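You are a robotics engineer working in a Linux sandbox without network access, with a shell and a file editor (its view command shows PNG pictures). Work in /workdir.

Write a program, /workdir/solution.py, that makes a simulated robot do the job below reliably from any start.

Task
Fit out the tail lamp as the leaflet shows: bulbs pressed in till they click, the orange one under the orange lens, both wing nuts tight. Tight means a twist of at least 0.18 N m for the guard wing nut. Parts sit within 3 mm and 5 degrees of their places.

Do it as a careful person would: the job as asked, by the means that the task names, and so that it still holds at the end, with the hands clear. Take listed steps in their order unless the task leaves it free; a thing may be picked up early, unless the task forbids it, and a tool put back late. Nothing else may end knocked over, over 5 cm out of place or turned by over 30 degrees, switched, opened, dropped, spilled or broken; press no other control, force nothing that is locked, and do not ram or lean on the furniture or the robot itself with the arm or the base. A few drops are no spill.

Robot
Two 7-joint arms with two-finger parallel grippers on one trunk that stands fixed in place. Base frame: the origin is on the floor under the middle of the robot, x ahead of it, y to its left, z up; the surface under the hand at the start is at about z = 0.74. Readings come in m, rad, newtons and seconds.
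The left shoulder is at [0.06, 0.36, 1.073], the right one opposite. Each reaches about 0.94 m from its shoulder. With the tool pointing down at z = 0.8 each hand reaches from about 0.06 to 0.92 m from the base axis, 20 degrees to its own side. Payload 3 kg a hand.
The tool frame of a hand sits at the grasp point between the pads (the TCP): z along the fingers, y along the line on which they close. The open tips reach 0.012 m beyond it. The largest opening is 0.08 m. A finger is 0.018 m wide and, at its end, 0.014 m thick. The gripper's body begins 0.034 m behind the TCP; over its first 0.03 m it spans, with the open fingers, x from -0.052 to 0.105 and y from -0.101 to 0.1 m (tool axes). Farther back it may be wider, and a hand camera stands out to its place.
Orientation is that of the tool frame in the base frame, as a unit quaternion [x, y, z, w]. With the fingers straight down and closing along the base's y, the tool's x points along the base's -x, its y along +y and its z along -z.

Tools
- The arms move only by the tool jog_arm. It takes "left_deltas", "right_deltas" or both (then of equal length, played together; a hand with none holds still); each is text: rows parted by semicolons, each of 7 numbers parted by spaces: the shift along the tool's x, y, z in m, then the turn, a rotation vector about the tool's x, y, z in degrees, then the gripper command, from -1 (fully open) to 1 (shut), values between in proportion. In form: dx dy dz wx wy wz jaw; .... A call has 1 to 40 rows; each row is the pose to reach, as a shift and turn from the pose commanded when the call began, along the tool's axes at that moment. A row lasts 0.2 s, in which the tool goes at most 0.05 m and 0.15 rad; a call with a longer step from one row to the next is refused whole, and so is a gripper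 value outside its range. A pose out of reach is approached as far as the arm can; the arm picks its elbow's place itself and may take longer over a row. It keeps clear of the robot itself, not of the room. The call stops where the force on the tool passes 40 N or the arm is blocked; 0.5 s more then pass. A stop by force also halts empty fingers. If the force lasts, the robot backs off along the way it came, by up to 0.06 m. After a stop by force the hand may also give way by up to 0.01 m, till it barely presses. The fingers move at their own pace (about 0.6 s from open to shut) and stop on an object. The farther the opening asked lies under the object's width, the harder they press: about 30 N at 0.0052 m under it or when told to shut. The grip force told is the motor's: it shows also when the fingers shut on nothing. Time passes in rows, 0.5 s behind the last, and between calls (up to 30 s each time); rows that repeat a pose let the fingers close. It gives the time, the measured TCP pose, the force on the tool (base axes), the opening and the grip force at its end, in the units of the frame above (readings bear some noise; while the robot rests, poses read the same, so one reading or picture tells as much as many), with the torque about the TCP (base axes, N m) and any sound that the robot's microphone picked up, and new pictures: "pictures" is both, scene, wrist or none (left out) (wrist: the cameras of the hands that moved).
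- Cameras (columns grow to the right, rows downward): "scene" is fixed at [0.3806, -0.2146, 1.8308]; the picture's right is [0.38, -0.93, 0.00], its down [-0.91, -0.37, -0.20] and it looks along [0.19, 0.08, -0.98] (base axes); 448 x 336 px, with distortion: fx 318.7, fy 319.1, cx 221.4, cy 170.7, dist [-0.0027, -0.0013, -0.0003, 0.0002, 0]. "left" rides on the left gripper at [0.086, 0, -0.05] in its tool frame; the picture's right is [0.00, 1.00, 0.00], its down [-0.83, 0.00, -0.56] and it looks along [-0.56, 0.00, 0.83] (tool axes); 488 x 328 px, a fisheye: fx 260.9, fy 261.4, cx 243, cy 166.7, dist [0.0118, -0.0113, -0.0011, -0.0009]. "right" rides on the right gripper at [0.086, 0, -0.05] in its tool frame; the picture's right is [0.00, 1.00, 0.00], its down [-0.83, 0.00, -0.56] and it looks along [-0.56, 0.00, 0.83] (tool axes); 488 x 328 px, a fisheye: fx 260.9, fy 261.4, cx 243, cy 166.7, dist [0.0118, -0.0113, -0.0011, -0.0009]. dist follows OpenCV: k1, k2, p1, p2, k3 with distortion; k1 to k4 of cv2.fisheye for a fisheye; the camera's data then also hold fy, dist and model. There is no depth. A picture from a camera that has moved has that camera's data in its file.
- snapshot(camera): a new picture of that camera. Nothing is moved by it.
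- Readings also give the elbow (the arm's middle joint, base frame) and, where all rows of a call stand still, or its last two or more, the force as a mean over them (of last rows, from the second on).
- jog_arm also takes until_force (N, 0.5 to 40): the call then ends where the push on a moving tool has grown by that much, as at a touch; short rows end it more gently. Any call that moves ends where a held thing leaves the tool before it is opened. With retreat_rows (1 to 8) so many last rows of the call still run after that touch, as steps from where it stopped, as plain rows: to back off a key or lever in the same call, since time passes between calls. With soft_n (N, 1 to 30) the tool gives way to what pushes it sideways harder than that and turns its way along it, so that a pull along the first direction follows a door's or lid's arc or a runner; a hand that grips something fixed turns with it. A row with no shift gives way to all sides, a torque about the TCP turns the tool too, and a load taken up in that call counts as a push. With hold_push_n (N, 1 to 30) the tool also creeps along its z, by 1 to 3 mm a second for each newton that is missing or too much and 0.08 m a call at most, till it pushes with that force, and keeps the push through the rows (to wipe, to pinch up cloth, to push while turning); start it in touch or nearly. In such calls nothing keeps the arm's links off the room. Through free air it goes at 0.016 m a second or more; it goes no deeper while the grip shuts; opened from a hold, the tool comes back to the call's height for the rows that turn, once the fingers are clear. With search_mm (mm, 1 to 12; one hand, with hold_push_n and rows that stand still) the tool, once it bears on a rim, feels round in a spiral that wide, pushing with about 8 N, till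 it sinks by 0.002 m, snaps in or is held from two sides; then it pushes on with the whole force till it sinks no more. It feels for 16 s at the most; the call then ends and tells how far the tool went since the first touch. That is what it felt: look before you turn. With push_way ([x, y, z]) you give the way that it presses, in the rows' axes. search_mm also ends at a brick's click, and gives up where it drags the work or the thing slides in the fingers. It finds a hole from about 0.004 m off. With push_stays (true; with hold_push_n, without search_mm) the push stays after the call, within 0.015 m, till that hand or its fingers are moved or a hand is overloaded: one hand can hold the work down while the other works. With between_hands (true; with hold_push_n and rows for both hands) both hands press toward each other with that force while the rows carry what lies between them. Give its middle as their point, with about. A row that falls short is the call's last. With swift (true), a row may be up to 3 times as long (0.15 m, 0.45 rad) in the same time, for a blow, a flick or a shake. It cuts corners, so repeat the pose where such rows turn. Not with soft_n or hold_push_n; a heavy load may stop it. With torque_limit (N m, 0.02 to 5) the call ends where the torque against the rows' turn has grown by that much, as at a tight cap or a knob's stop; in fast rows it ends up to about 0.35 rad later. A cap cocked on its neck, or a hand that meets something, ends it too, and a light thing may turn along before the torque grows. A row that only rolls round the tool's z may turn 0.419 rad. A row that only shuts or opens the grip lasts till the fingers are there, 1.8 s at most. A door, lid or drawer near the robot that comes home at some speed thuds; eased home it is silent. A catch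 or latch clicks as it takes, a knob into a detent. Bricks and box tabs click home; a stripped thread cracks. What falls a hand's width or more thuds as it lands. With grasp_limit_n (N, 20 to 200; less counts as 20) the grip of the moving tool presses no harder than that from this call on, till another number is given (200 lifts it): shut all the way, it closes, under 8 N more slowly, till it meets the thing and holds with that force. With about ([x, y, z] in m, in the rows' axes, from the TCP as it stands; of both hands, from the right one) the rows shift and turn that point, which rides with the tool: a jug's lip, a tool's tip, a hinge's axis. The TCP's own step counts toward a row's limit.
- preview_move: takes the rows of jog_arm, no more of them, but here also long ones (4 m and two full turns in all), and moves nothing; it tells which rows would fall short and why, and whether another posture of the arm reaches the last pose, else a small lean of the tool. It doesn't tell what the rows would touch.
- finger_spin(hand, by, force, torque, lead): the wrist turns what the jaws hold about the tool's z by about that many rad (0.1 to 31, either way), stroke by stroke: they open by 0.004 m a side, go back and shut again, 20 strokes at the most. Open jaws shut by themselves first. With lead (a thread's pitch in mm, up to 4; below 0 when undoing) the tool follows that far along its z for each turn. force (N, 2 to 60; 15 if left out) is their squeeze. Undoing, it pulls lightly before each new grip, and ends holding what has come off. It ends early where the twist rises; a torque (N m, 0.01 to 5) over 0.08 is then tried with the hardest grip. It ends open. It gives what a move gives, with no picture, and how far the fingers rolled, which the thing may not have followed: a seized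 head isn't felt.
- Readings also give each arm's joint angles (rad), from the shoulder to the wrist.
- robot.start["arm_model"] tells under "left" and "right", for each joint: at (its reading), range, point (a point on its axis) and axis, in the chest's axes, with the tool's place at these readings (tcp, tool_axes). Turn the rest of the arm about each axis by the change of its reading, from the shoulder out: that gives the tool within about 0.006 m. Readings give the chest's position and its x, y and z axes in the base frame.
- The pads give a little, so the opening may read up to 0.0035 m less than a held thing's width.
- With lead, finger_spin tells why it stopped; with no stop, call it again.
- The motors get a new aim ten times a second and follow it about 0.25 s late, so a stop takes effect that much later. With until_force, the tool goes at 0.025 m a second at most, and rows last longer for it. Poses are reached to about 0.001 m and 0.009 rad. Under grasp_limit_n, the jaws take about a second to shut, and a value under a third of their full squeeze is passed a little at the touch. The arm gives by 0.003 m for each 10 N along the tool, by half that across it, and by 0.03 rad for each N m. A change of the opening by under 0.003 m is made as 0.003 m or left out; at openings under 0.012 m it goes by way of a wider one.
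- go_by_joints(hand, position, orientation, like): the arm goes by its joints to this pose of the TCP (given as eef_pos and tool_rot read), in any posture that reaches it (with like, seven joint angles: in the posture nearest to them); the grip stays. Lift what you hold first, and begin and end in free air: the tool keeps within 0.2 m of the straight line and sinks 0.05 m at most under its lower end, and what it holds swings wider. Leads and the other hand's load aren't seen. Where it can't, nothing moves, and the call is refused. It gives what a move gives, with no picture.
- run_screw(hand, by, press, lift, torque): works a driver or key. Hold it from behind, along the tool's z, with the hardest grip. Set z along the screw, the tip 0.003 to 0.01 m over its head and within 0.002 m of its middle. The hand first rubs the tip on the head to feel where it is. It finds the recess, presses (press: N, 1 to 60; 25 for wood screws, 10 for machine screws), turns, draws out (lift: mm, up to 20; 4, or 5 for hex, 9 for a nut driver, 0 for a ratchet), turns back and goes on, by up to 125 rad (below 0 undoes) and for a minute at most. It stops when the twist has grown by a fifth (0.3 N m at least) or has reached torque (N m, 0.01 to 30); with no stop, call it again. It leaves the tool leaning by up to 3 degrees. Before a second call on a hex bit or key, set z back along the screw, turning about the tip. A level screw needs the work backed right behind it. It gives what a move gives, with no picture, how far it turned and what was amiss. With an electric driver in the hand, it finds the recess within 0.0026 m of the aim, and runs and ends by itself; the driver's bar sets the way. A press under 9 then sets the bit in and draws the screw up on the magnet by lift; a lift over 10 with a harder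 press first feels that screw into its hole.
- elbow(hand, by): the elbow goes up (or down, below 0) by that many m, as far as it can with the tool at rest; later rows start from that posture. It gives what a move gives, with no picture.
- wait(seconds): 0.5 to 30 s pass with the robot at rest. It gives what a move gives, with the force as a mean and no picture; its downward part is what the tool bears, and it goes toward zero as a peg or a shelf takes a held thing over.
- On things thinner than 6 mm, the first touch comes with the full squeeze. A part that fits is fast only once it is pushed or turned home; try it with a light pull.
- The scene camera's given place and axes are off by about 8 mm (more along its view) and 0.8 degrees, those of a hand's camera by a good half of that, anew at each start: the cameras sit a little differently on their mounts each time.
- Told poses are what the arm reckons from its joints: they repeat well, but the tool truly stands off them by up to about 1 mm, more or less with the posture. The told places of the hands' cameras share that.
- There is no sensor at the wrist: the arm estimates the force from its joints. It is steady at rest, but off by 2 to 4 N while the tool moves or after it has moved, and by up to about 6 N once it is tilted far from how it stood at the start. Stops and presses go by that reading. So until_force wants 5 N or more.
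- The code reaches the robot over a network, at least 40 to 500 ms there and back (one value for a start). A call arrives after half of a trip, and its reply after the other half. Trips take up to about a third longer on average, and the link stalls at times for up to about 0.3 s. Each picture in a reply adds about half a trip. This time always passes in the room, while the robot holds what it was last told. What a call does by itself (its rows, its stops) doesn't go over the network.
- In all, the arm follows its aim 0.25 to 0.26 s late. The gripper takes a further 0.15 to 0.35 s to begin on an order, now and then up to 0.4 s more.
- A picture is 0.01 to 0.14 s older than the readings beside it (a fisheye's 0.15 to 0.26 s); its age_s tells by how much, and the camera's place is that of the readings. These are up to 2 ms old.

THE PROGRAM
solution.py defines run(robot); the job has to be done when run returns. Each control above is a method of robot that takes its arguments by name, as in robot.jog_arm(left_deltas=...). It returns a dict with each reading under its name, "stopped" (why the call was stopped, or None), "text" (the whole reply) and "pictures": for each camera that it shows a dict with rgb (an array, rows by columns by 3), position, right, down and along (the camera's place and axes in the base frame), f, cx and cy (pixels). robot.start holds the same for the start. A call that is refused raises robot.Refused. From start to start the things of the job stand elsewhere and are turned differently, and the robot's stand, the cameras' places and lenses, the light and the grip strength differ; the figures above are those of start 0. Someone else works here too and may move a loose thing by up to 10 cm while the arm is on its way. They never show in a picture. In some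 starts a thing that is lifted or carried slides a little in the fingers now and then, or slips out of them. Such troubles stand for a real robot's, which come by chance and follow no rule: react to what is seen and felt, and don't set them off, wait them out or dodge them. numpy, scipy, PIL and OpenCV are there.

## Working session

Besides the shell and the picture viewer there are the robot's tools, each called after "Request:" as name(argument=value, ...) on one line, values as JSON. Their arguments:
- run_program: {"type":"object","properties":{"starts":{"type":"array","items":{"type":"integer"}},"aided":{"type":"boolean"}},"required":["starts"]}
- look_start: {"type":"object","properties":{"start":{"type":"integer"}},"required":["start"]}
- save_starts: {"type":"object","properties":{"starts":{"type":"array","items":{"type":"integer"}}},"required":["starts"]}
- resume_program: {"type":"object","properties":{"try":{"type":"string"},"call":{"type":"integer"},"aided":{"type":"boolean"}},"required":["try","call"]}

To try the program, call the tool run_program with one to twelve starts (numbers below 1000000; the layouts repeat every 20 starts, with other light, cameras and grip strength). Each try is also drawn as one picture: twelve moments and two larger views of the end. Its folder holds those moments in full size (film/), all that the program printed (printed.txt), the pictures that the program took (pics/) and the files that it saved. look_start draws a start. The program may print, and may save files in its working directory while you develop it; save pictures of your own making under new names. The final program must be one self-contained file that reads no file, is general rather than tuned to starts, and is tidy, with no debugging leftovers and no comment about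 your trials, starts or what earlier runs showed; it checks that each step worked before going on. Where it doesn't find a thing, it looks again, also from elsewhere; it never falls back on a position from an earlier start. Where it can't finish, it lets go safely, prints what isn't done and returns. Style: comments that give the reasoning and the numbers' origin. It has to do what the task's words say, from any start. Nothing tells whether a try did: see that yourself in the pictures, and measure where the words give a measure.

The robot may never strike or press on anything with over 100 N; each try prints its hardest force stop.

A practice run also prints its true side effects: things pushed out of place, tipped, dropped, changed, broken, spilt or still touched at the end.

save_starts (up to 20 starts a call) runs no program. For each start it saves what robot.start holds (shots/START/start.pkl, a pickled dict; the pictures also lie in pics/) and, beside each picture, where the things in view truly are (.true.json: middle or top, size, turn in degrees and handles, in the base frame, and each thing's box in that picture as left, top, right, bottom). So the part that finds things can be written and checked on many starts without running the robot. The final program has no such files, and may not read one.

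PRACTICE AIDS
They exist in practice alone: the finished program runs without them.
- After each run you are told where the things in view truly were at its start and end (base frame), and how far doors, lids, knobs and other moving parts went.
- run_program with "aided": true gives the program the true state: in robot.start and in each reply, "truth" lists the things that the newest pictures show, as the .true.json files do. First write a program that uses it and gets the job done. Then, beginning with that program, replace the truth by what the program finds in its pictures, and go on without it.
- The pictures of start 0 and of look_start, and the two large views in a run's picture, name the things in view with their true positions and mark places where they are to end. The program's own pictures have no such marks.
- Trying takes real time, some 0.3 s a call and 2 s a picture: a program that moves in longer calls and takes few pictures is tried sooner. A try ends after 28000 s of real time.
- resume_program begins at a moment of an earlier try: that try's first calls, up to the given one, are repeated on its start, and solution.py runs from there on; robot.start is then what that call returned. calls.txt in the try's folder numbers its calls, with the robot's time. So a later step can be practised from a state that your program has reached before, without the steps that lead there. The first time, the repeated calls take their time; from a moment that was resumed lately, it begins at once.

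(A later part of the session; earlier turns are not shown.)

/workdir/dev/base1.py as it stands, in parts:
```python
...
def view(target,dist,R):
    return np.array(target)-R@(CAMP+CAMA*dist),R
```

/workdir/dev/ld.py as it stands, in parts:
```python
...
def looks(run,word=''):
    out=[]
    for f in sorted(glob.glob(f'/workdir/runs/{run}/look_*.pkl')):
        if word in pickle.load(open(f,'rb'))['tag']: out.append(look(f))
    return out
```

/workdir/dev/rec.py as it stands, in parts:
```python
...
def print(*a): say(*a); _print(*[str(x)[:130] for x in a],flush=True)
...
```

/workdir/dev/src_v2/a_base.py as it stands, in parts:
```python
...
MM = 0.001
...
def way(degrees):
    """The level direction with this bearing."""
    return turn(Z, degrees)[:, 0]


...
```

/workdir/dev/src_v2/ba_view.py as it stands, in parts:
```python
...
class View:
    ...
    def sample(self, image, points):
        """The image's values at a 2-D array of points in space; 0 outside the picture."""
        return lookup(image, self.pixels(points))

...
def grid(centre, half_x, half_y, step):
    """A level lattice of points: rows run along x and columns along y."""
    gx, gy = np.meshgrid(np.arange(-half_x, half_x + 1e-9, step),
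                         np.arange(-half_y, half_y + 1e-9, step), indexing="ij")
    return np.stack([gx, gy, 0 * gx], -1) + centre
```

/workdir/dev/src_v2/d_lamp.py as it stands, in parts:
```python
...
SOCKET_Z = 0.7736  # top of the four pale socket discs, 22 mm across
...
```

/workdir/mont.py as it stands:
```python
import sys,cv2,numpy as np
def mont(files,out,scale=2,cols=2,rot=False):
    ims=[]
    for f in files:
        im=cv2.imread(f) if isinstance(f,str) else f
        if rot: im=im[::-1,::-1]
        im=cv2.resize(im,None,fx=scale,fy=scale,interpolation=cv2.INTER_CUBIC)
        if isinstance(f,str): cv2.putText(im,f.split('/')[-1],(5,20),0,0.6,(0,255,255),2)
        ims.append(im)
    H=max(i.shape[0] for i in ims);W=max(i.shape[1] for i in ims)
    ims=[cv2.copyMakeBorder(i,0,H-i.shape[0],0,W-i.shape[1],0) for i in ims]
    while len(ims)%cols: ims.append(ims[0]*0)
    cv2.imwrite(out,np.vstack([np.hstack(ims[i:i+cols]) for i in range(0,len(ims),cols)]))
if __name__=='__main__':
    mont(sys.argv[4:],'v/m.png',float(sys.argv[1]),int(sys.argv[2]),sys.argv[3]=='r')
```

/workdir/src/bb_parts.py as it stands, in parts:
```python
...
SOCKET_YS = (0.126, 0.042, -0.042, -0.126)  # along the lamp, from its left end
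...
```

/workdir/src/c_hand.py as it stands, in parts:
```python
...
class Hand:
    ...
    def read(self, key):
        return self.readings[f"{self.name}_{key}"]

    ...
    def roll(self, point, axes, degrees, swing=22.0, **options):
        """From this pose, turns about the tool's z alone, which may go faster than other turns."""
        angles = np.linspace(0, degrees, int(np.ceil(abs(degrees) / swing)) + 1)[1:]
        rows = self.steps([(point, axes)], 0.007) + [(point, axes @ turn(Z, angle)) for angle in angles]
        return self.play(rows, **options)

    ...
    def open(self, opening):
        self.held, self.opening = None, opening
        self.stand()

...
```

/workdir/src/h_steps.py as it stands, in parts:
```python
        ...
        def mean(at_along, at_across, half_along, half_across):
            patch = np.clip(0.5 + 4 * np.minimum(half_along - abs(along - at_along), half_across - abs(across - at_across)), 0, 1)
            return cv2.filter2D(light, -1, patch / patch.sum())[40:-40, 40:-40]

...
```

View /workdir/v/m.png

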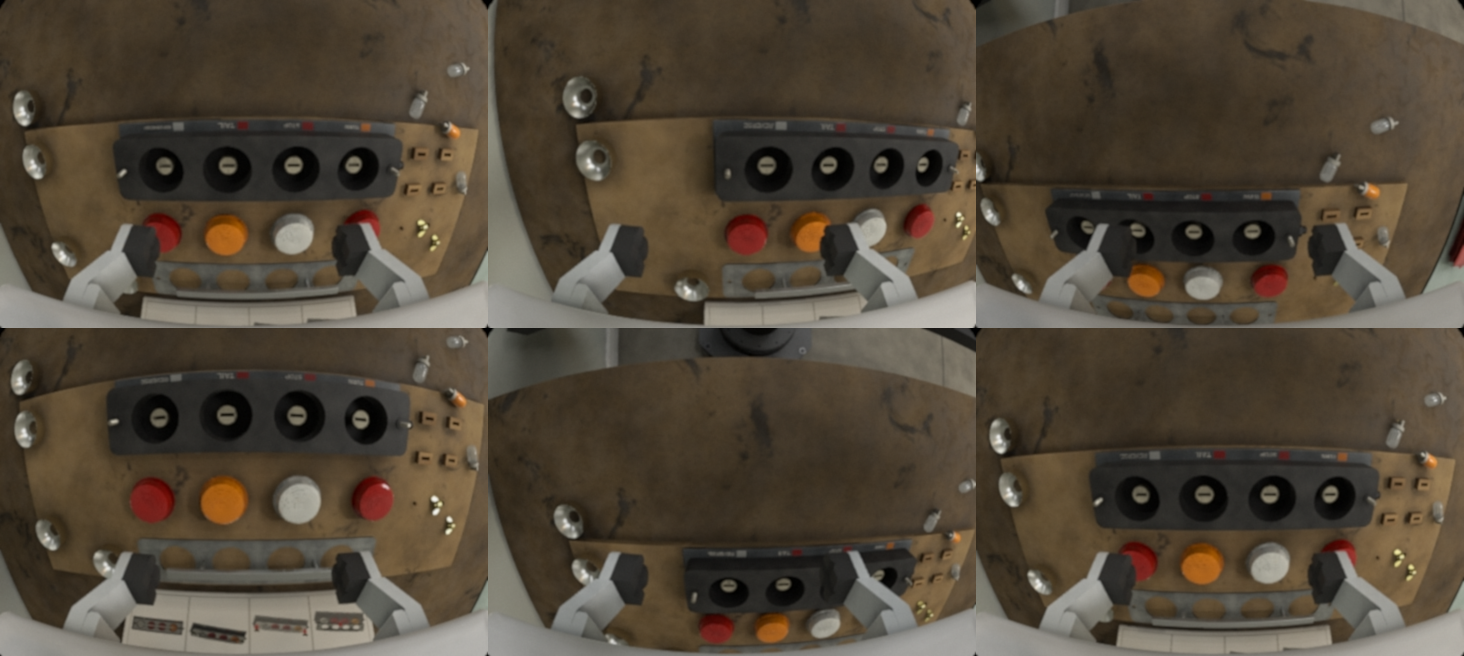

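```bash
cd /workdir && cut -c1-330 runs/021_start1/log.txt | head -40; cat runs/021_start1/joints.txt | cut -c1-330; cat > t11.py <<'EOF'
exec(open('dev/ld.py').read())
def score(view,r0,cap):
    points = grid(np.array([0.6, 0.0, SOCKET_Z]), 0.24, 0.42, 2 * MM)
    seen = view.sample(np.ones(view.rgb.shape[:2], np.float32), points) > 0.99
    light = np.log(view.sample(view.rgb.mean(2), points) + 8)
    radius = np.hypot(*np.mgrid[-12:13, -12:13]) * 2 * MM
    disc, well = radius <= 10 * MM, (radius >= r0 * MM) & (radius <= 24 * MM)
    brightest_well = cv2.dilate(light, well.astype(np.uint8))
    contrast = cv2.filter2D(light, -1, disc / disc.sum()) - brightest_well
    contrast = cv2.dilate(np.clip(contrast, 0, cap) * seen, np.ones((3, 3), np.uint8))
    best = (0.0, None, None)
    for yaw in range(-30, 31,2):
        total = sum(np.roll(contrast, np.round(-y * way(yaw + 90)[:2] / (2 * MM)).astype(int), (0, 1)) for y in SOCKET_YS)
        total = cv2.GaussianBlur(total, (0, 0), 1.0)
        if total.max() > best[0]: best = (total.max(), points[np.unravel_index(total.argmax(), total.shape)], yaw)
    return '%.2f %s'%(best[0],best[1][:2])
es=looks('020_start7')[:5]+[looks(f'020_start{s}')[0] for s in (1,2,4,10,17)]
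for e in es: print([score(e['view'],r,0.5) for r in (15,17,19)])
EOF
python3 t11.py
```

```text
[  142    0] taken
[  142    1] right hand would fall short: row 24, 25, 26, 27, 28, 29, 30, 31, 32, 33, 34 (row 24: joint 5, 6 at its end (1 is at the shoulder); short by 0.007 m and 0.052 rad; another posture of the arm reaches the last pose)
[  144    2] 0 [0.0003 0.     0.0005] (array([ 0.5049, -0.5057,  0.    ]), np.float64(204.89844215474054))
[  145    3] 3 [ 0.0002  0.0008 -0.0002] (array([ 0.4526, -0.4579,  0.    ]), np.float64(184.71155290298537))
[  146    4] 6 [ 0.0006  0.     -0.0004] (array([ 0.4042, -0.4049,  0.    ]), np.float64(165.51299401399905))
[  147    4] 9 [-0.0003  0.      0.0004] (array([ 0.3531, -0.3684,  0.    ]), np.float64(145.37670778230682))
[  148    5] 12 [ 0.     -0.0005  0.0004] (array([ 0.3061, -0.3077,  0.    ]), np.float64(125.40085557733438))
[  150    6] 15 [ 0.0001  0.0006 -0.0004] (array([ 0.2608, -0.2653,  0.    ]), np.float64(105.79391406108486))
[  151    7] 18 [-0.     -0.0006  0.0003] (array([ 0.2126, -0.2107,  0.    ]), np.float64(85.90333561910637))
[  152    8] 21 [-0.0009  0.0037 -0.0031] (array([ 0.1588, -0.176 ,  0.    ]), np.float64(67.57224142526096))
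[  153    9] 24 [-0.0035  0.0424 -0.0205] (array([ 0.1531, -0.1777,  0.    ]), np.float64(66.73978653981882))
[  153    9] Traceback (most recent call last):
  File "solution.py", line 567, in jog
    reply = self.robot.jog_arm(**deltas, **options)
  File "solution.py", line 1530, in g
    s.calls+=1; out=f(**kw)
                    ~^^^^^^
    return self._answer()
           ~~~~~~~~~~~~^^
Refused: row 1 steps farther than a row can; nothing moved

During handling of the above exception, another exception occurred:

Traceback (most recent call last):
  File "solution.py", line 1596, in g
    try: f(robot)
         ~^^^^^^^
  File "solution.py", line 1606, in run
    R.play(rows[i:i+3]); say(i,R.tcp-rows[min(i+2,len(rows)-1)][0],R.lean_and_yaw(R.tcp,R.axes))
    ~~~~~~^^^^^^^^^^^^^
  File "solution.py", line 581, in play
    stopped = self.jog(self.deltas(rows[first:first + 40]), **options)
  File "solution.py", line 569, in jog
    raise Trouble(f"a move was refused: {refusal}")
<run_path>.Trouble: a move was refused: row 1 steps farther than a row can; nothing moved

1 144 r 3 [ 0.397 -0.069  0.82 ] j [ -32.   33.   60.  146. -159.   23.  -33.] el [ 0.27 -0.41  1.32] []
2 145 r 3 [ 0.4   -0.109  0.836] j [ -47.   33.   66.  149. -151.   18.  -28.] el [ 0.25 -0.45  1.32] []
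3 146 r 3 [ 0.402 -0.151  0.854] j [ -58.   29.   70.  151. -142.   10.  -22.] el [ 0.22 -0.47  1.33] []
4 147 r 3 [ 0.404 -0.191  0.872] j [ -69.   22.   74.  153. -131.    2.  -15.] el [ 0.18 -0.46  1.36] []
5 148 r 3 [ 0.406 -0.233  0.89 ] j [ -68.    6.   66.  154. -117.  -14.   -9.] el [ 0.16 -0.4   1.38] []
6 150 r 3 [ 0.408 -0.272  0.906] j [ -51.    2.   47.  147. -140.  -22.   34.] el [ 0.15 -0.38  1.39] []
7 151 r 3 [ 0.41  -0.314  0.924] j [ -47.    2.   42.  142. -154.  -28.   66.] el [ 0.15 -0.38  1.39] []
8 152 r 3 [ 0.412 -0.351  0.938] j [ -47.    1.   39.  138. -162.  -33.   90.] el [ 0.15 -0.38  1.39] []
9 153 r 3 [ 0.411 -0.353  0.939] j [ -47.    1.   39.  139. -162.  -33.   91.] el [ 0.15 -0.38  1.39] []
['1.35 [0.598 0.022]', '1.65 [0.598 0.02 ]', '1.91 [0.598 0.02 ]']
['1.23 [0.596 0.014]', '1.39 [0.598 0.014]', '1.44 [0.598 0.012]']
['1.26 [0.592 0.024]', '1.40 [0.592 0.024]', '1.43 [0.594 0.024]']
['1.31 [0.602 0.018]', '1.68 [0.602 0.02 ]', '1.94 [0.602 0.02 ]']
['0.95 [ 0.588 -0.148]', '0.97 [ 0.588 -0.148]', '0.97 [ 0.588 -0.148]']
['1.97 [ 0.602 -0.076]', '1.99 [ 0.602 -0.076]', '2.00 [ 0.604 -0.076]']
['1.90 [0.548 0.016]', '1.93 [0.548 0.016]', '1.93 [0.548 0.016]']
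['1.94 [ 0.556 -0.082]', '1.99 [ 0.556 -0.082]', '2.00 [ 0.556 -0.082]']
['1.94 [ 0.598 -0.028]', '1.98 [ 0.598 -0.028]', '1.99 [ 0.598 -0.03 ]']
['1.94 [ 0.652 -0.03 ]', '1.99 [ 0.652 -0.028]', '1.99 [ 0.652 -0.028]']
```

```bash
cd /workdir && wc -l src/*.py && cat src/a_base.py src/ba_view.py
```

```text
  127 src/a_base.py
  101 src/ba_view.py
  227 src/bb_parts.py
  177 src/c_hand.py
   93 src/d_lamp.py
  127 src/e_bench.py
  128 src/f_grasps.py
  245 src/g_worker.py
  267 src/h_steps.py
   18 src/z_run.py
 1510 total
"""Fit out the tail lamp in the leaflet's order: bulbs, reflector bowls, lenses, guard, wing nuts."""
from dataclasses import dataclass
from functools import cached_property, lru_cache
from itertools import product

import cv2
import numpy as np
from scipy.optimize import least_squares
from scipy.spatial.transform import Rotation

# ------------------------------------------------------------------------------------------------
# Geometry. Lengths are in metres and angles in degrees.
# ------------------------------------------------------------------------------------------------

MM = 0.001
X, Y, Z = np.eye(3)
DOWN = np.diag([-1.0, 1.0, -1.0])  # fingers straight down, camera on the robot's side


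def unit(v):
    return np.asarray(v, float) / max(np.linalg.norm(v), 1e-12)


def turn(axis, degrees):
    return Rotation.from_rotvec(np.radians(degrees) * unit(axis)).as_matrix()


def way(degrees):
    """The level direction with this bearing."""
    return turn(Z, degrees)[:, 0]


def bearing(v):
    return np.degrees(np.arctan2(v[1], v[0]))


def angle_between(a, b):
    return np.degrees(np.arccos(np.clip(unit(a) @ unit(b), -1, 1)))


def wrap(degrees, period=360):
    return (degrees + period / 2) % period - period / 2


def frame(x, z):
    """The axes whose z is as given and whose x lies nearest to the one given."""
    z = unit(z)
    x = unit(x - z * (x @ z))
    return np.column_stack([x, np.cross(z, x), z])


def tool(yaw, lean=0.0, toward=0.0):
    """DOWN turned by yaw, then leant so that the fingers point that far toward a bearing."""
    return turn(way(toward - 90), lean) @ turn(Z, yaw) @ DOWN


def level_distance(a, b):
    return np.hypot(a[0] - b[0], a[1] - b[1])


def at_height(point, z):
    return np.array([point[0], point[1], z])


@dataclass(eq=False)
class Block:
    """A box whose edges along its own z are rounded; fully rounded, it is a cylinder."""
    centre: np.ndarray
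    axes: np.ndarray
    half: np.ndarray
    rounding: float = 0.0

    def placed(self, origin, axes):
        return Block(origin + axes @ self.centre, axes @ self.axes, self.half, self.rounding)

    def grown(self, margin):
        return Block(self.centre, self.axes, self.half + margin, self.rounding)

    def distance(self, points):
        """From the points to the block; below 0 inside it."""
        q = np.abs((points - self.centre) @ self.axes) - self.half
        x, y = q[..., 0] + self.rounding, q[..., 1] + self.rounding
        side = np.hypot(np.maximum(x, 0), np.maximum(y, 0)) + np.minimum(np.maximum(x, y), 0) - self.rounding
        end = q[..., 2]
        return np.hypot(np.maximum(side, 0), np.maximum(end, 0)) + np.minimum(np.maximum(side, end), 0)

    def crossed(self, origin, rays):
        """Which of the rays (3 by n) from the origin meet the box."""
        start = (origin - self.centre) @ self.axes
        rate = 1 / (self.axes.T.astype(np.float32) @ rays + 1e-12)
        middle = rate * -start[:, None].astype(np.float32)
        spread = np.abs(rate) * self.half[:, None].astype(np.float32)
        return np.maximum((middle - spread).max(0), 0) < (middle + spread).min(0)

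    def skin(self, step):
        """Points all over the surface, about a step apart."""
        lines = [np.linspace(-h, h, int(np.ceil(2 * h / step)) + 1) for h in self.half]
        local = np.stack(np.meshgrid(*lines), -1).reshape(-1, 3)
        local = local[np.isclose(np.abs(local), self.half).any(1)]
        core = np.clip(local[:, :2], self.rounding - self.half[:2], self.half[:2] - self.rounding)
        out = local[:, :2] - core
        local[:, :2] = core + out * np.minimum(1, self.rounding / (np.hypot(*out.T) + 1e-12))[:, None]
        return self.centre + local @ self.axes.T


def block(xs, ys, zs, rounding=0):
    """A block from its bounds in mm."""
    bounds = np.array([xs, ys, zs]) * MM
    return Block(bounds.mean(1), np.eye(3), np.ptp(bounds, axis=1) / 2, rounding * MM)


def distances(points, blocks, cap):
    """From each point to the nearest block, up to the cap."""
    flat = points.reshape(-1, 3)
    nearest = np.full(len(flat), cap)
    for b in blocks:
        bound, near = np.abs(b.axes) @ b.half + cap, np.arange(len(flat))
        for axis in (2, 1, 0):
            near = near[np.abs(flat[near, axis] - b.centre[axis]) < bound[axis]]
        nearest[near] = np.minimum(nearest[near], b.distance(flat[near]))
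    return nearest.reshape(points.shape[:-1])


class Trouble(Exception):
    """One attempt at a step went wrong; the step looks again and may be tried anew."""


# ------------------------------------------------------------------------------------------------
# Pictures
# ------------------------------------------------------------------------------------------------

CAMERA_AT = np.array([0.086, 0.0, -0.05])  # place and line of sight of a hand camera, tool axes
CAMERA_ALONG = np.array([-0.5625, 0.0, 0.8268])


class View:
    """A fisheye picture of a hand's camera, with that camera's calibration applied."""

    def __init__(self, picture, mount, dark_grey, bias):
        self.rgb = picture["rgb"].astype(np.float32)
        self.focal = np.array([picture["f"], picture["fy"]])
        self.centre = np.array([picture["cx"], picture["cy"]])
        self.bend = np.append(picture["dist"][::-1], 1.0)
        self.told_place = picture["position"] - bias
        told = np.column_stack([picture["right"], picture["down"], picture["along"]])
        self.told_axes = Rotation.from_matrix(told).as_matrix()
        self.hidden = np.zeros(self.rgb.shape[:2], np.uint8)  # 1 where something else is in the way
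        self.calibrate(mount, dark_grey)

    def calibrate(self, mount, dark_grey):
        """`mount` corrects the camera's told place (shift, turn); `dark_grey` is the housing's colour."""
        self.place = self.told_place + self.told_axes @ mount[:3]
        self.axes = self.told_axes @ Rotation.from_rotvec(mount[3:]).as_matrix()
        self.dark_grey, self.maps = dark_grey, {}

    def pixels(self, points):
        q = (np.asarray(points) - self.place) @ self.axes
        off_axis = np.hypot(q[..., 0], q[..., 1]) + 1e-12
        theta = np.arctan2(off_axis, q[..., 2])
        bent = theta * np.polyval(self.bend, np.minimum(theta * theta, 1.7))
        return q[..., :2] * (bent / off_axis)[..., None] * self.focal + self.centre

    def sample(self, image, points):
        """The image's values at a 2-D array of points in space; 0 outside the picture."""
        return lookup(image, self.pixels(points))

    @cached_property
    def rays(self):
        """The line of sight of every pixel in the camera's axes, 3 by n."""
        rows, columns = np.indices(self.hidden.shape).reshape(2, -1)
        m = (np.column_stack([columns, rows]) - self.centre) / self.focal
        theta = bent = np.hypot(*m.T) + 1e-12
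        for _ in range(3):
            theta = bent / np.polyval(self.bend, theta * theta)
        return np.vstack([m.T * np.sin(theta) / bent, np.cos(theta)]).astype(np.float32)

    def hide(self, blocks):
        for b in blocks:
            in_view = b.placed(-self.place @ self.axes, self.axes.T)
            self.hidden |= in_view.crossed(np.zeros(3), self.rays).reshape(self.hidden.shape)

    def unlikeness(self, colour):
        """How far each pixel is from a colour: about 0 on the part, over 2 on the wood round it.

        Colours are log ratios, with the housing as 0. In `warm` (red over blue) grey things lie
        within 0.1 of 0, the table at 0.2 to 0.45, the board near 0.5 and orange plastic over 1.
        """
        if colour not in self.maps:
            smooth = cv2.GaussianBlur(self.rgb, (0, 0), 0.6)
            r, g, b = np.log(smooth / self.dark_grey + 0.06).astype(np.float32).transpose(2, 0, 1)
            warm = r - b
            grey = excess(warm, 0.04, 0.1) + excess(0.55, b, 0.2)
            orange = excess(1.25, warm, 0.28) + excess(r - g, 0.62, 0.1) + excess(0.9, r, 0.3)
            glint = excess(230, smooth.min(2), 20)  # burnt out, so without a colour
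            self.maps[colour] = np.minimum(6, {
                "grey": grey,
                "white": excess(warm, 0.04, 0.1) + excess(0.75, b, 0.2),
                "orange": orange,
                "orange and grey": cv2.morphologyEx(np.minimum(grey, orange), cv2.MORPH_OPEN, np.ones((3, 3))),
                "mirror": excess(warm, 0.08, 0.1) + excess(0.4, b, 0.4),
                "red": excess(0.9, r - g, 0.2),
                "brass": np.minimum(excess(0.35, (g - b) - 2 * (r - g), 0.12), glint),
            }[colour])
        return self.maps[colour]

    def likeness(self, colour):
        """+1 where a pixel has this colour, -1 where it hasn't, 0 where the view is blocked."""
        return np.clip(1.4 - self.unlikeness(colour), -1, 1) * (self.hidden == 0)


def excess(value, bound, scale):
    return np.maximum(value - bound, 0) / scale


def lookup(image, pixels):
    if pixels.size == 0:
        return np.zeros(pixels.shape[:-1], image.dtype)
    pixels = pixels.astype(np.float32)
    return cv2.remap(image, pixels[..., 0], pixels[..., 1], cv2.INTER_LINEAR)


def grid(centre, half_x, half_y, step):
    """A level lattice of points: rows run along x and columns along y."""
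    gx, gy = np.meshgrid(np.arange(-half_x, half_x + 1e-9, step),
                         np.arange(-half_y, half_y + 1e-9, step), indexing="ij")
    return np.stack([gx, gy, 0 * gx], -1) + centre
```

```bash
cd /workdir && cat src/bb_parts.py src/c_hand.py
```

```text
# ------------------------------------------------------------------------------------------------
# The parts' shapes (in mm, measured from pictures and with the fingers), and their fit to pictures
# ------------------------------------------------------------------------------------------------

SOCKET_YS = (0.126, 0.042, -0.042, -0.126)  # along the lamp, from its left end
STUD_Y = 0.177


def turned(*rings, y=0):
    """The corners of a round body, from (radius, height) pairs."""
    circle = np.exp(2j * np.pi * np.arange(32) / 32)
    return np.array([(r * c.real, y + r * c.imag, z) for r, z in rings for c in circle]) * MM


def box(xs, ys, zs):
    return np.array(list(product(xs, ys, zs)), float) * MM


def wing(side):
    edge = ((6, -8.5), (11.7, -4.5), (16, 2.3), (15.2, 7.3), (12.6, 9.5), (8, 6.8), (5.1, 0))
    return np.array([(side * x, y, z) for x, z in edge for y in (-1.5, 1.5)]) * MM


def guard_pieces():
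    """Plate, holes and bar. Long pieces are cut up, since a fisheye bends their edges."""
    plate = [box((-40, 40), (y, y + 44), (-19, -17)) for y in range(-176, 176, 44)]
    ends = [np.vstack([turned((12, -19), (12, -17), y=y) + [x, 0, 0] for x in (-0.028, 0.028)]) for y in (-176, 176)]
    holes = [turned((29.3, -18), y=y / MM) for y in SOCKET_YS]
    bar = [box((-7, 7), (y, y + 40), (13, 19)) for y in range(-140, 140, 40)]
    return [(c, 1) for c in plate + ends] + [(c, 0) for c in holes] + [(c, 1) for c in bar]


@dataclass(eq=False)
class Kind:
    """A kind of part. Its frame has its origin in its middle and z up as it sits in the lamp."""
    name: str
    count: int
    colour: str  # of its outline
    mark: str  # the colour that tells it from other kinds
    pieces: list  # convex bodies, as (corners, 1), and holes through those before, as (corners, 0)
    blocks: list  # what the hands must keep clear of
    rests: list  # how it can lie: (axes, height of its middle over the surface)
    yaws: range  # the turns at which it is looked for
    jolts: list  # turns in its own frame that lead from one likely wrong fit to the right one
    least_fill: float = -0.1  # see Part.filled
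    grip: float = 25  # N


def bulb_kind(name, count, colour, mark, least_fill):
    glass = turned((7.5, -7), (9.8, -3), (10, 0), (10, 14), (8.9, 18.5), (5.2, 22), (0, 23))
    pieces = [(box((-7.5, 7.5), (-1.7, 1.7), (-23, -12)), 1), (turned((10, -12.5), (10, -7)), 1), (glass, 1)]
    blocks = [block((-10, 10), (-10, 10), (-12.5, 22), 10), block((-7, 7), (-7, 7), (-23, -12), 7)]
    jolts = [turn(X, 180), turn(Z, 60), turn(Z, -60), turn(X, 180) @ turn(Z, 90), turn(X, 25), turn(X, -25)]
    return Kind(name, count, colour, mark, pieces, blocks, [(turn(Y, 90), 0.010)], range(0, 360, 20), jolts, least_fill)


def round_kind(name, count, colour, pieces, blocks, height):
    jolts = [turn(way(b), 16) for b in range(0, 360, 90)]
    return Kind(name, count, colour, colour, pieces, blocks, [(np.eye(3), height)], range(1), jolts)


def lens_kind(colour, count):
    pieces = [(turned((28.5, -15.5), (28.5, -9), (26, 11.5), (14, 14.6), (0, 15.5)), 1),
              (turned((33, -10), (33, -8)), 1)]
    blocks = [block((-28.5, 28.5), (-28.5, 28.5), (-15.5, 15.5), 28.5), block((-33, 33), (-33, 33), (-10, -8), 33)]
    return round_kind(f"{colour} lens", count, colour, pieces, blocks, 0.0155)


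CLEAR_BULB = bulb_kind("clear bulb", 3, "grey", "grey", -0.1)
ORANGE_BULB = bulb_kind("orange bulb", 1, "orange and grey", "orange", -0.5)
ORANGE_LENS, RED_LENS, WHITE_LENS = lens_kind("orange", 1), lens_kind("red", 2), lens_kind("white", 1)
# A bowl's outer wall mirrors the wood, so only its mouth and the hole in its floor show.
BOWL = round_kind("bowl", 4, "mirror", [(turned((29, 11)), 1), (turned((11.5, -9)), 0)],
                  [block((-29, 29), (-29, 29), (-11, 11), 29)], 0.011)
GUARD = Kind("guard", 1, "grey", "grey", guard_pieces(),
             [block((-40, 40), (-188, 188), (-19, -17), 12), block((-7, 7), (-140, 140), (-17, 19))],
             [(np.eye(3), 0.019)], range(-90, 90, 3), [], grip=60)
# A nut lies on its body and one wing tip, rolled by 18 degrees, or stands on its base.
NUT = Kind("wing nut", 2, "brass", "brass", [(turned((6.9, -9.5), (6.9, 0)), 1), (wing(1), 1), (wing(-1), 1)],
           [block((-7, 7), (-7, 7), (-9.5, 0), 7), block((-16, 16), (-1.5, 1.5), (-5, 9.5))],
           [(turn(X, 90) @ turn(Z, roll), 0.007) for roll in (-18, 18)] + [(np.eye(3), 0.0095)], range(0, 360, 20),
           [turn(Z, 36), turn(Z, -36), turn(X, 45), turn(X, -45), turn(Y, 45), turn(Y, -45), turn(X, 90),
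            turn(X, -90), turn(Z, 90)])
BULBS, LENSES = (ORANGE_BULB, CLEAR_BULB), (ORANGE_LENS, RED_LENS, WHITE_LENS)
KINDS = (RED_LENS, ORANGE_LENS, GUARD, WHITE_LENS, BOWL, ORANGE_BULB, CLEAR_BULB, NUT)  # the plainest first


@dataclass(eq=False)
class Part:
    kind: Kind
    centre: np.ndarray
    axes: np.ndarray
    match: float = 0.0  # how well the pictures bear out its outline, 0 to 1

    def at(self, local):
        return self.centre + np.asarray(local) @ self.axes.T

    def placed(self, origin, axes):
        return Part(self.kind, origin + axes @ self.centre, axes @ self.axes, self.match)

    def within(self, origin, axes):
        """The same part, told in another frame."""
        return self.placed(-origin @ axes, axes.T)

    @property
    def blocks(self):
        return [b.placed(self.centre, self.axes) for b in self.kind.blocks]

    @property
    def corners(self):
        return self.at(np.vstack([corners for corners, _ in self.kind.pieces]))

    @property
    def hull(self):
        """The corners of the whole part; those of a bowl leave out its wall."""
        return self.at(turned((29, -11), (29, 11))) if self.kind is BOWL else self.corners

    @property
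    def skin(self):
        return np.vstack([b.skin(0.004) for b in self.blocks])

    @property
    def tilt(self):
        return angle_between(self.axes[:, 2], Z)

    def draw(self, shape, to_pixels):
        canvas = np.zeros(shape, np.uint8)
        for corners, solid in self.kind.pieces:
            hull = cv2.convexHull(np.round(to_pixels(self.at(corners)) * 16).astype(np.int32))
            cv2.fillConvexPoly(canvas, hull, solid, shift=4)
        return canvas

    def silhouette(self, view):
        return self.draw(view.hidden.shape, view.pixels)

    def outline(self, view):
        """Points on the part's outline as this view sees it, with their outward normals in the picture."""
        points, normals = [], []
        for corners, solid in self.kind.pieces:
            corners = self.at(corners)
            uv = view.pixels(corners)
            ring = cv2.convexHull(uv.astype(np.float32), returnPoints=False)[:, 0]
            ring = np.append(ring, ring[0])
            sides = np.diff(uv[ring], axis=0)
            lengths = np.linalg.norm(sides, axis=1) + 1e-9
            along = np.append(0, np.cumsum(lengths))
            where = np.interp(np.arange(0, along[-1] - 1e-6, 2), along, np.arange(len(ring)))
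            side, share = where.astype(int), (where % 1)[:, None]
            points.append(corners[ring[side]] * (1 - share) + corners[ring[side + 1]] * share)
            normals.append((sides / lengths[:, None])[side, ::-1] * [1, -1] * (1 if solid else -1))
        points, normals = np.concatenate(points), np.concatenate(normals)
        across = view.pixels(points)[:, None] + normals[:, None] * np.array([[-1.5], [2.5]])
        inside, outside = lookup(self.silhouette(view).astype(np.float32), across).T
        keep = (inside > 0.5) & (outside < 0.5)
        return points[keep], normals[keep]

    def edges(self, view, reach):
        """The visible outline points, their normals, and where along these the picture's edge lies.

        Gives that distance in pixels and the edge's strength from 0 to 1.
        """
        points, normals = self.outline(view)
        steps = np.arange(-reach - 2, reach + 2.01, 0.25)
        across = view.pixels(points)[:, None] + normals[:, None] * steps[:, None]
        seen = lookup(1 - view.hidden, across[:, np.abs(steps) <= 2]).all(1)
        if not seen.any():
            return points[seen], normals[seen], np.zeros(0), np.zeros(0)
        profile = cv2.GaussianBlur(lookup(view.unlikeness(self.kind.colour), across[seen]), (0, 1), 2.0)
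        rise = (profile[:, 12:-4] - profile[:, 4:-12]) * (1 - 0.3 * (steps[8:-8] / reach) ** 2)
        return points[seen], normals[seen], steps[8 + rise.argmax(1)], np.clip(rise.max(1) / 1.5 - 0.2, 0, 1)

    def visible(self, view):
        """The share of the part that lies in the picture and is not hidden."""
        return view.sample(1 - view.hidden, self.corners[None]).mean()

    def agreement(self, views):
        """The share of the visible outline that lies on an edge of the part's colour."""
        miss, strength = np.hstack([self.edges(view, 4)[2:] for view in views])
        return np.sum(np.exp(-((miss - 0.3) / 1.6) ** 2) * (strength > 0.25)) / max(len(miss), 20)

    def filled(self, views):
        """+1 if the colour that marks its kind fills the part's silhouette, -1 if there is none of it."""
        values = np.concatenate([view.likeness(self.kind.mark)[self.silhouette(view) > view.hidden] for view in views])
        return values.sum() / max(len(values), 1)


def refine(part, views, slack=(0.02, 0.02, 0.02, 30, 30, 30), frame_axes=np.eye(3)):
    """Shifts and turns the part till its outline lies on the edges of its colour in all views.

    `slack` is how far it may be off along and about the frame's axes (m, degrees). One more unknown,
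    an even swelling of the outline, keeps blur from being mistaken for nearness.
    """
    stiff = np.diag(np.r_[slack[:3], np.radians(slack[3:]), 0.1] ** -2.0)
    so_far = np.zeros(7)
    size = np.ptp(views[0].pixels(part.at(part.kind.pieces[-1][0])), axis=0).max()
    for reach in np.geomspace(np.clip(size / 7, 5, 16), 2, 7).round().tolist() + [2]:
        rows, misses, weights = [], [], []
        for view in views:
            points, normals, miss, strength = part.edges(view, reach)
            nudges = [np.broadcast_to(a, points.shape) for a in frame_axes.T]
            nudges += [np.cross(a, points - part.centre) for a in frame_axes.T]
            motion = (view.pixels(points + 1e-5 * np.array(nudges)) - view.pixels(points)) / 1e-5
            rows.append(np.column_stack([*(motion * normals).sum(2), np.ones(len(points))]))
            misses.append(miss - so_far[6])
            weights.append(strength / (1 + (misses[-1] / (0.4 * reach)) ** 2))
        rows, misses, weights = np.concatenate(rows), np.concatenate(misses), np.concatenate(weights)
        step = np.linalg.solve(rows.T * weights @ rows + stiff, rows.T * weights @ misses - stiff @ so_far)
        so_far += step
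        spin = Rotation.from_rotvec(frame_axes @ step[3:6]).as_matrix()
        part = Part(part.kind, part.centre + frame_axes @ step[:3], spin @ part.axes)
    part.match = part.agreement(views)
    return part


def settle(part, views):
    """Refines from the given pose, and from poses that are easily mistaken for the one found."""
    slack = (0.02, 0.02, 0.02, 30, 30, 30) if len(views) > 1 else (0.02, 0.02, 0.001, 5, 5, 30)
    best = refine(part, views, slack)
    bulk = (part.corners.mean(0) - part.centre) @ part.axes
    for jolt in part.kind.jolts:
        if best.match < 0.85:
            axes = best.axes @ jolt
            other = refine(Part(part.kind, best.at(bulk) - axes @ bulk, axes), views, slack)
            best = other if other.match > best.match else best
    return best


# ------------------------------------------------------------------------------------------------
# Arms
# ------------------------------------------------------------------------------------------------

# The hand's shape in its tool frame: the gripper's body, a bracket, the camera and the wrist.
BODY_BLOCKS = [block((-20, 20), (-102, 102), (-110, -34)), block((-52, -20), (-16, 16), (-80, -45)),
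               block((20, 112), (-13, 13), (-85, -50)), block((-48, 48), (-48, 48), (-230, -110), 48)]
FINGERTIP = 0.012  # beyond the TCP


def finger_blocks(opening):
    """Both fingers in the tool frame; each slants outward from its pad up to the body."""
    w = opening / MM / 2
    return [block((-x, x), (side * (w + inner), side * (w + outer)), zs) for side in (1, -1)
            for x, inner, outer, zs in ((9, 0, 14, (-8, 12)), (10, 3, 20, (-17, -8)), (11, 6, 27, (-34, -17)))]


def sighting(point, distance, axes):
    """The pose with these axes that has the point in the middle of the hand's picture."""
    return point - axes @ (CAMERA_AT + CAMERA_ALONG * distance), axes


class Hand:
    """One arm with its gripper and camera. A pose is (TCP, tool axes) in the base frame."""

    def __init__(self, robot, readings, name):
        self.robot, self.readings, self.name = robot, readings, name
        self.side = 1 if name == "left" else -1
        self.shoulder = np.array([0.06, 0.36 * self.side, 1.073])
        self.opening = self.width  # the opening last asked for
        self.held = None  # the part in the fingers, told in the tool frame
        self.heard = ""  # the sounds during this hand's moves
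        # Set by calibration: the camera's seat and colour cast, and what this arm tells too much.
        self.mount, self.dark_grey, self.bias = np.zeros(6), np.ones(3), np.zeros(3)

    def read(self, key):
        return self.readings[f"{self.name}_{key}"]

    @property
    def tcp(self):
        return self.read("eef_pos") - self.bias

    @property
    def axes(self):
        return Rotation.from_quat(self.read("tool_rot")).as_matrix()

    @property
    def width(self):
        return self.read("gripper_width")

    @property
    def blocks(self):
        return [b.placed(self.tcp, self.axes) for b in finger_blocks(self.width) + BODY_BLOCKS]

    def outward(self, point):
        return bearing(point - self.shoulder)

    def easy_yaw(self, point):
        """The yaw at which the last joint stands in the middle of its range of 328 degrees."""
        return self.outward(point) - 45 * self.side

    def lean_and_yaw(self, point, axes):
        """Splits an orientation; the yaw is unwrapped so that no turn runs through the joint's stop."""
        hinge = np.cross(-Z, axes[:, 2])
        lean = unit(hinge) * np.arctan2(np.linalg.norm(hinge), -axes[2, 2])
        yaw = bearing(Rotation.from_rotvec(-lean).as_matrix() @ axes @ DOWN[:, 0])
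        easy = self.easy_yaw(point)
        return lean, easy + wrap(yaw - easy)

    def wring(self, point, axes):
        """How far the last joint stands from the middle of its range in this pose."""
        return abs(self.lean_and_yaw(point, axes)[1] - self.easy_yaw(point))

    def within_reach(self, point, axes):
        """A quick test, from the arm's model.

        The wrist lies 0.21 m behind the TCP and 0.088 m off the tool's axis, and the stretched arm
        puts it 0.719 m from the shoulder.
        """
        along, *across = (point - 0.21 * axes[:, 2] - self.shoulder) @ axes[:, ::-1]
        return np.hypot(np.hypot(*across) - 0.088, along) < 0.711 and self.wring(point, axes) < 154

    def reaches(self, pose):
        """The robot's own test of a pose."""
        rows = self.steps([pose], stride=0.15, swing=30.0)
        return "fall short" not in self.robot.preview_move(**self.deltas(rows))["text"]

    def steps(self, poses, stride=0.045, swing=8.0):
        """Cuts the way through the poses into rows of at most this stride and swing."""
        rows, (p0, r0) = [], (self.tcp, self.axes)
        for p1, r1 in poses:
            (lean0, yaw0), (lean1, yaw1) = self.lean_and_yaw(p0, r0), self.lean_and_yaw(p1, r1)
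            angle = np.degrees(np.linalg.norm(lean1 - lean0)) + abs(yaw1 - yaw0)
            count = int(max(1, np.ceil(np.linalg.norm(p1 - p0) / stride), np.ceil(angle / swing)))
            for f in np.arange(1, count + 1) / count:
                lean = Rotation.from_rotvec(lean0 + f * (lean1 - lean0)).as_matrix()
                rows.append((p0 + f * (p1 - p0), lean @ tool(yaw0 + f * (yaw1 - yaw0))))
            p0, r0 = p1, r1
        return rows

    def deltas(self, rows):
        p0, r0 = self.tcp, self.axes
        jaw = np.clip(1 - self.opening / 0.04, -1, 1)
        numbers = [[*(r0.T @ (p - p0)), *Rotation.from_matrix(r0.T @ r).as_rotvec(degrees=True), jaw]
                   for p, r in rows]
        return {f"{self.name}_deltas": ";".join(" ".join(f"{v:.5f}" for v in row) for row in numbers)}

    def jog(self, deltas, **options):
        """One call; tells why it was stopped ('' if it wasn't)."""
        width = self.width
        try:
            reply = self.robot.jog_arm(**deltas, **options)
        except self.robot.Refused as refusal:
            raise Trouble(f"a move was refused: {refusal}")
        self.readings.clear()
        self.readings.update(reply)
        self.heard += str(reply.get("heard") or "")
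        stopped = reply["stopped"] or ""
        if self.held and ("left the tool" in stopped or self.width < 0.4 * width):
            name, self.held = self.held.kind.name, None
            raise Trouble(f"the {name} slipped out of the {self.name} hand")
        return stopped

    def play(self, rows, **options):
        for first in range(0, len(rows), 40):
            stopped = self.jog(self.deltas(rows[first:first + 40]), **options)
            if stopped:
                return stopped
        return ""

    def move(self, *poses, stride=0.045):
        """Goes through free air. Each pose is told twice, so that the arm doesn't cut the corner."""
        stopped = self.play(self.steps([pose for pose in poses for _ in range(2)], stride))
        if stopped or np.linalg.norm(self.tcp - poses[-1][0]) > 0.012:
            raise Trouble(f"the {self.name} hand did not get where it was sent ({stopped or 'out of reach'})")

    def shift(self, by, stride=0.02):
        self.move((self.tcp + by, self.axes), stride=stride)

    def roll(self, point, axes, degrees, swing=22.0, **options):
        """From this pose, turns about the tool's z alone, which may go faster than other turns."""
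        angles = np.linspace(0, degrees, int(np.ceil(abs(degrees) / swing)) + 1)[1:]
        rows = self.steps([(point, axes)], 0.007) + [(point, axes @ turn(Z, angle)) for angle in angles]
        return self.play(rows, **options)

    def home_in(self, pose):
        """The joints stick a little, so the arm lands up to a millimetre off; it is sent again if so."""
        for _ in range(4):
            if np.linalg.norm(self.tcp - pose[0]) < 0.6 * MM:
                return
            self.play(self.steps([pose, pose]))

    def feel(self, pose, force=8, stride=0.004):
        """Goes slowly toward the pose till it touches; tells how far short it stopped."""
        self.play(self.steps([pose], stride), until_force=force)
        return np.linalg.norm(self.tcp - pose[0])

    def stand(self, rows=1, **options):
        """Rows that don't move, for the grip or for the robot's own ways of pressing."""
        row = f"0 0 0 0 0 0 {np.clip(1 - self.opening / 0.04, -1, 1):.4f}"
        return self.jog({f"{self.name}_deltas": ";".join([row] * rows)}, **options)

    def shut(self, force):
        self.opening = 0.0
        self.stand(grasp_limit_n=force)

    def open(self, opening):
        self.held, self.opening = None, opening
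        self.stand()

    def look(self):
        """A new picture, with the hand's own fingers and body masked."""
        view = View(self.robot.snapshot(camera=self.name)["pictures"][self.name], self.mount, self.dark_grey, self.bias)
        view.hide([b.grown(2 * MM) for b in self.blocks[:7]])
        return view
```

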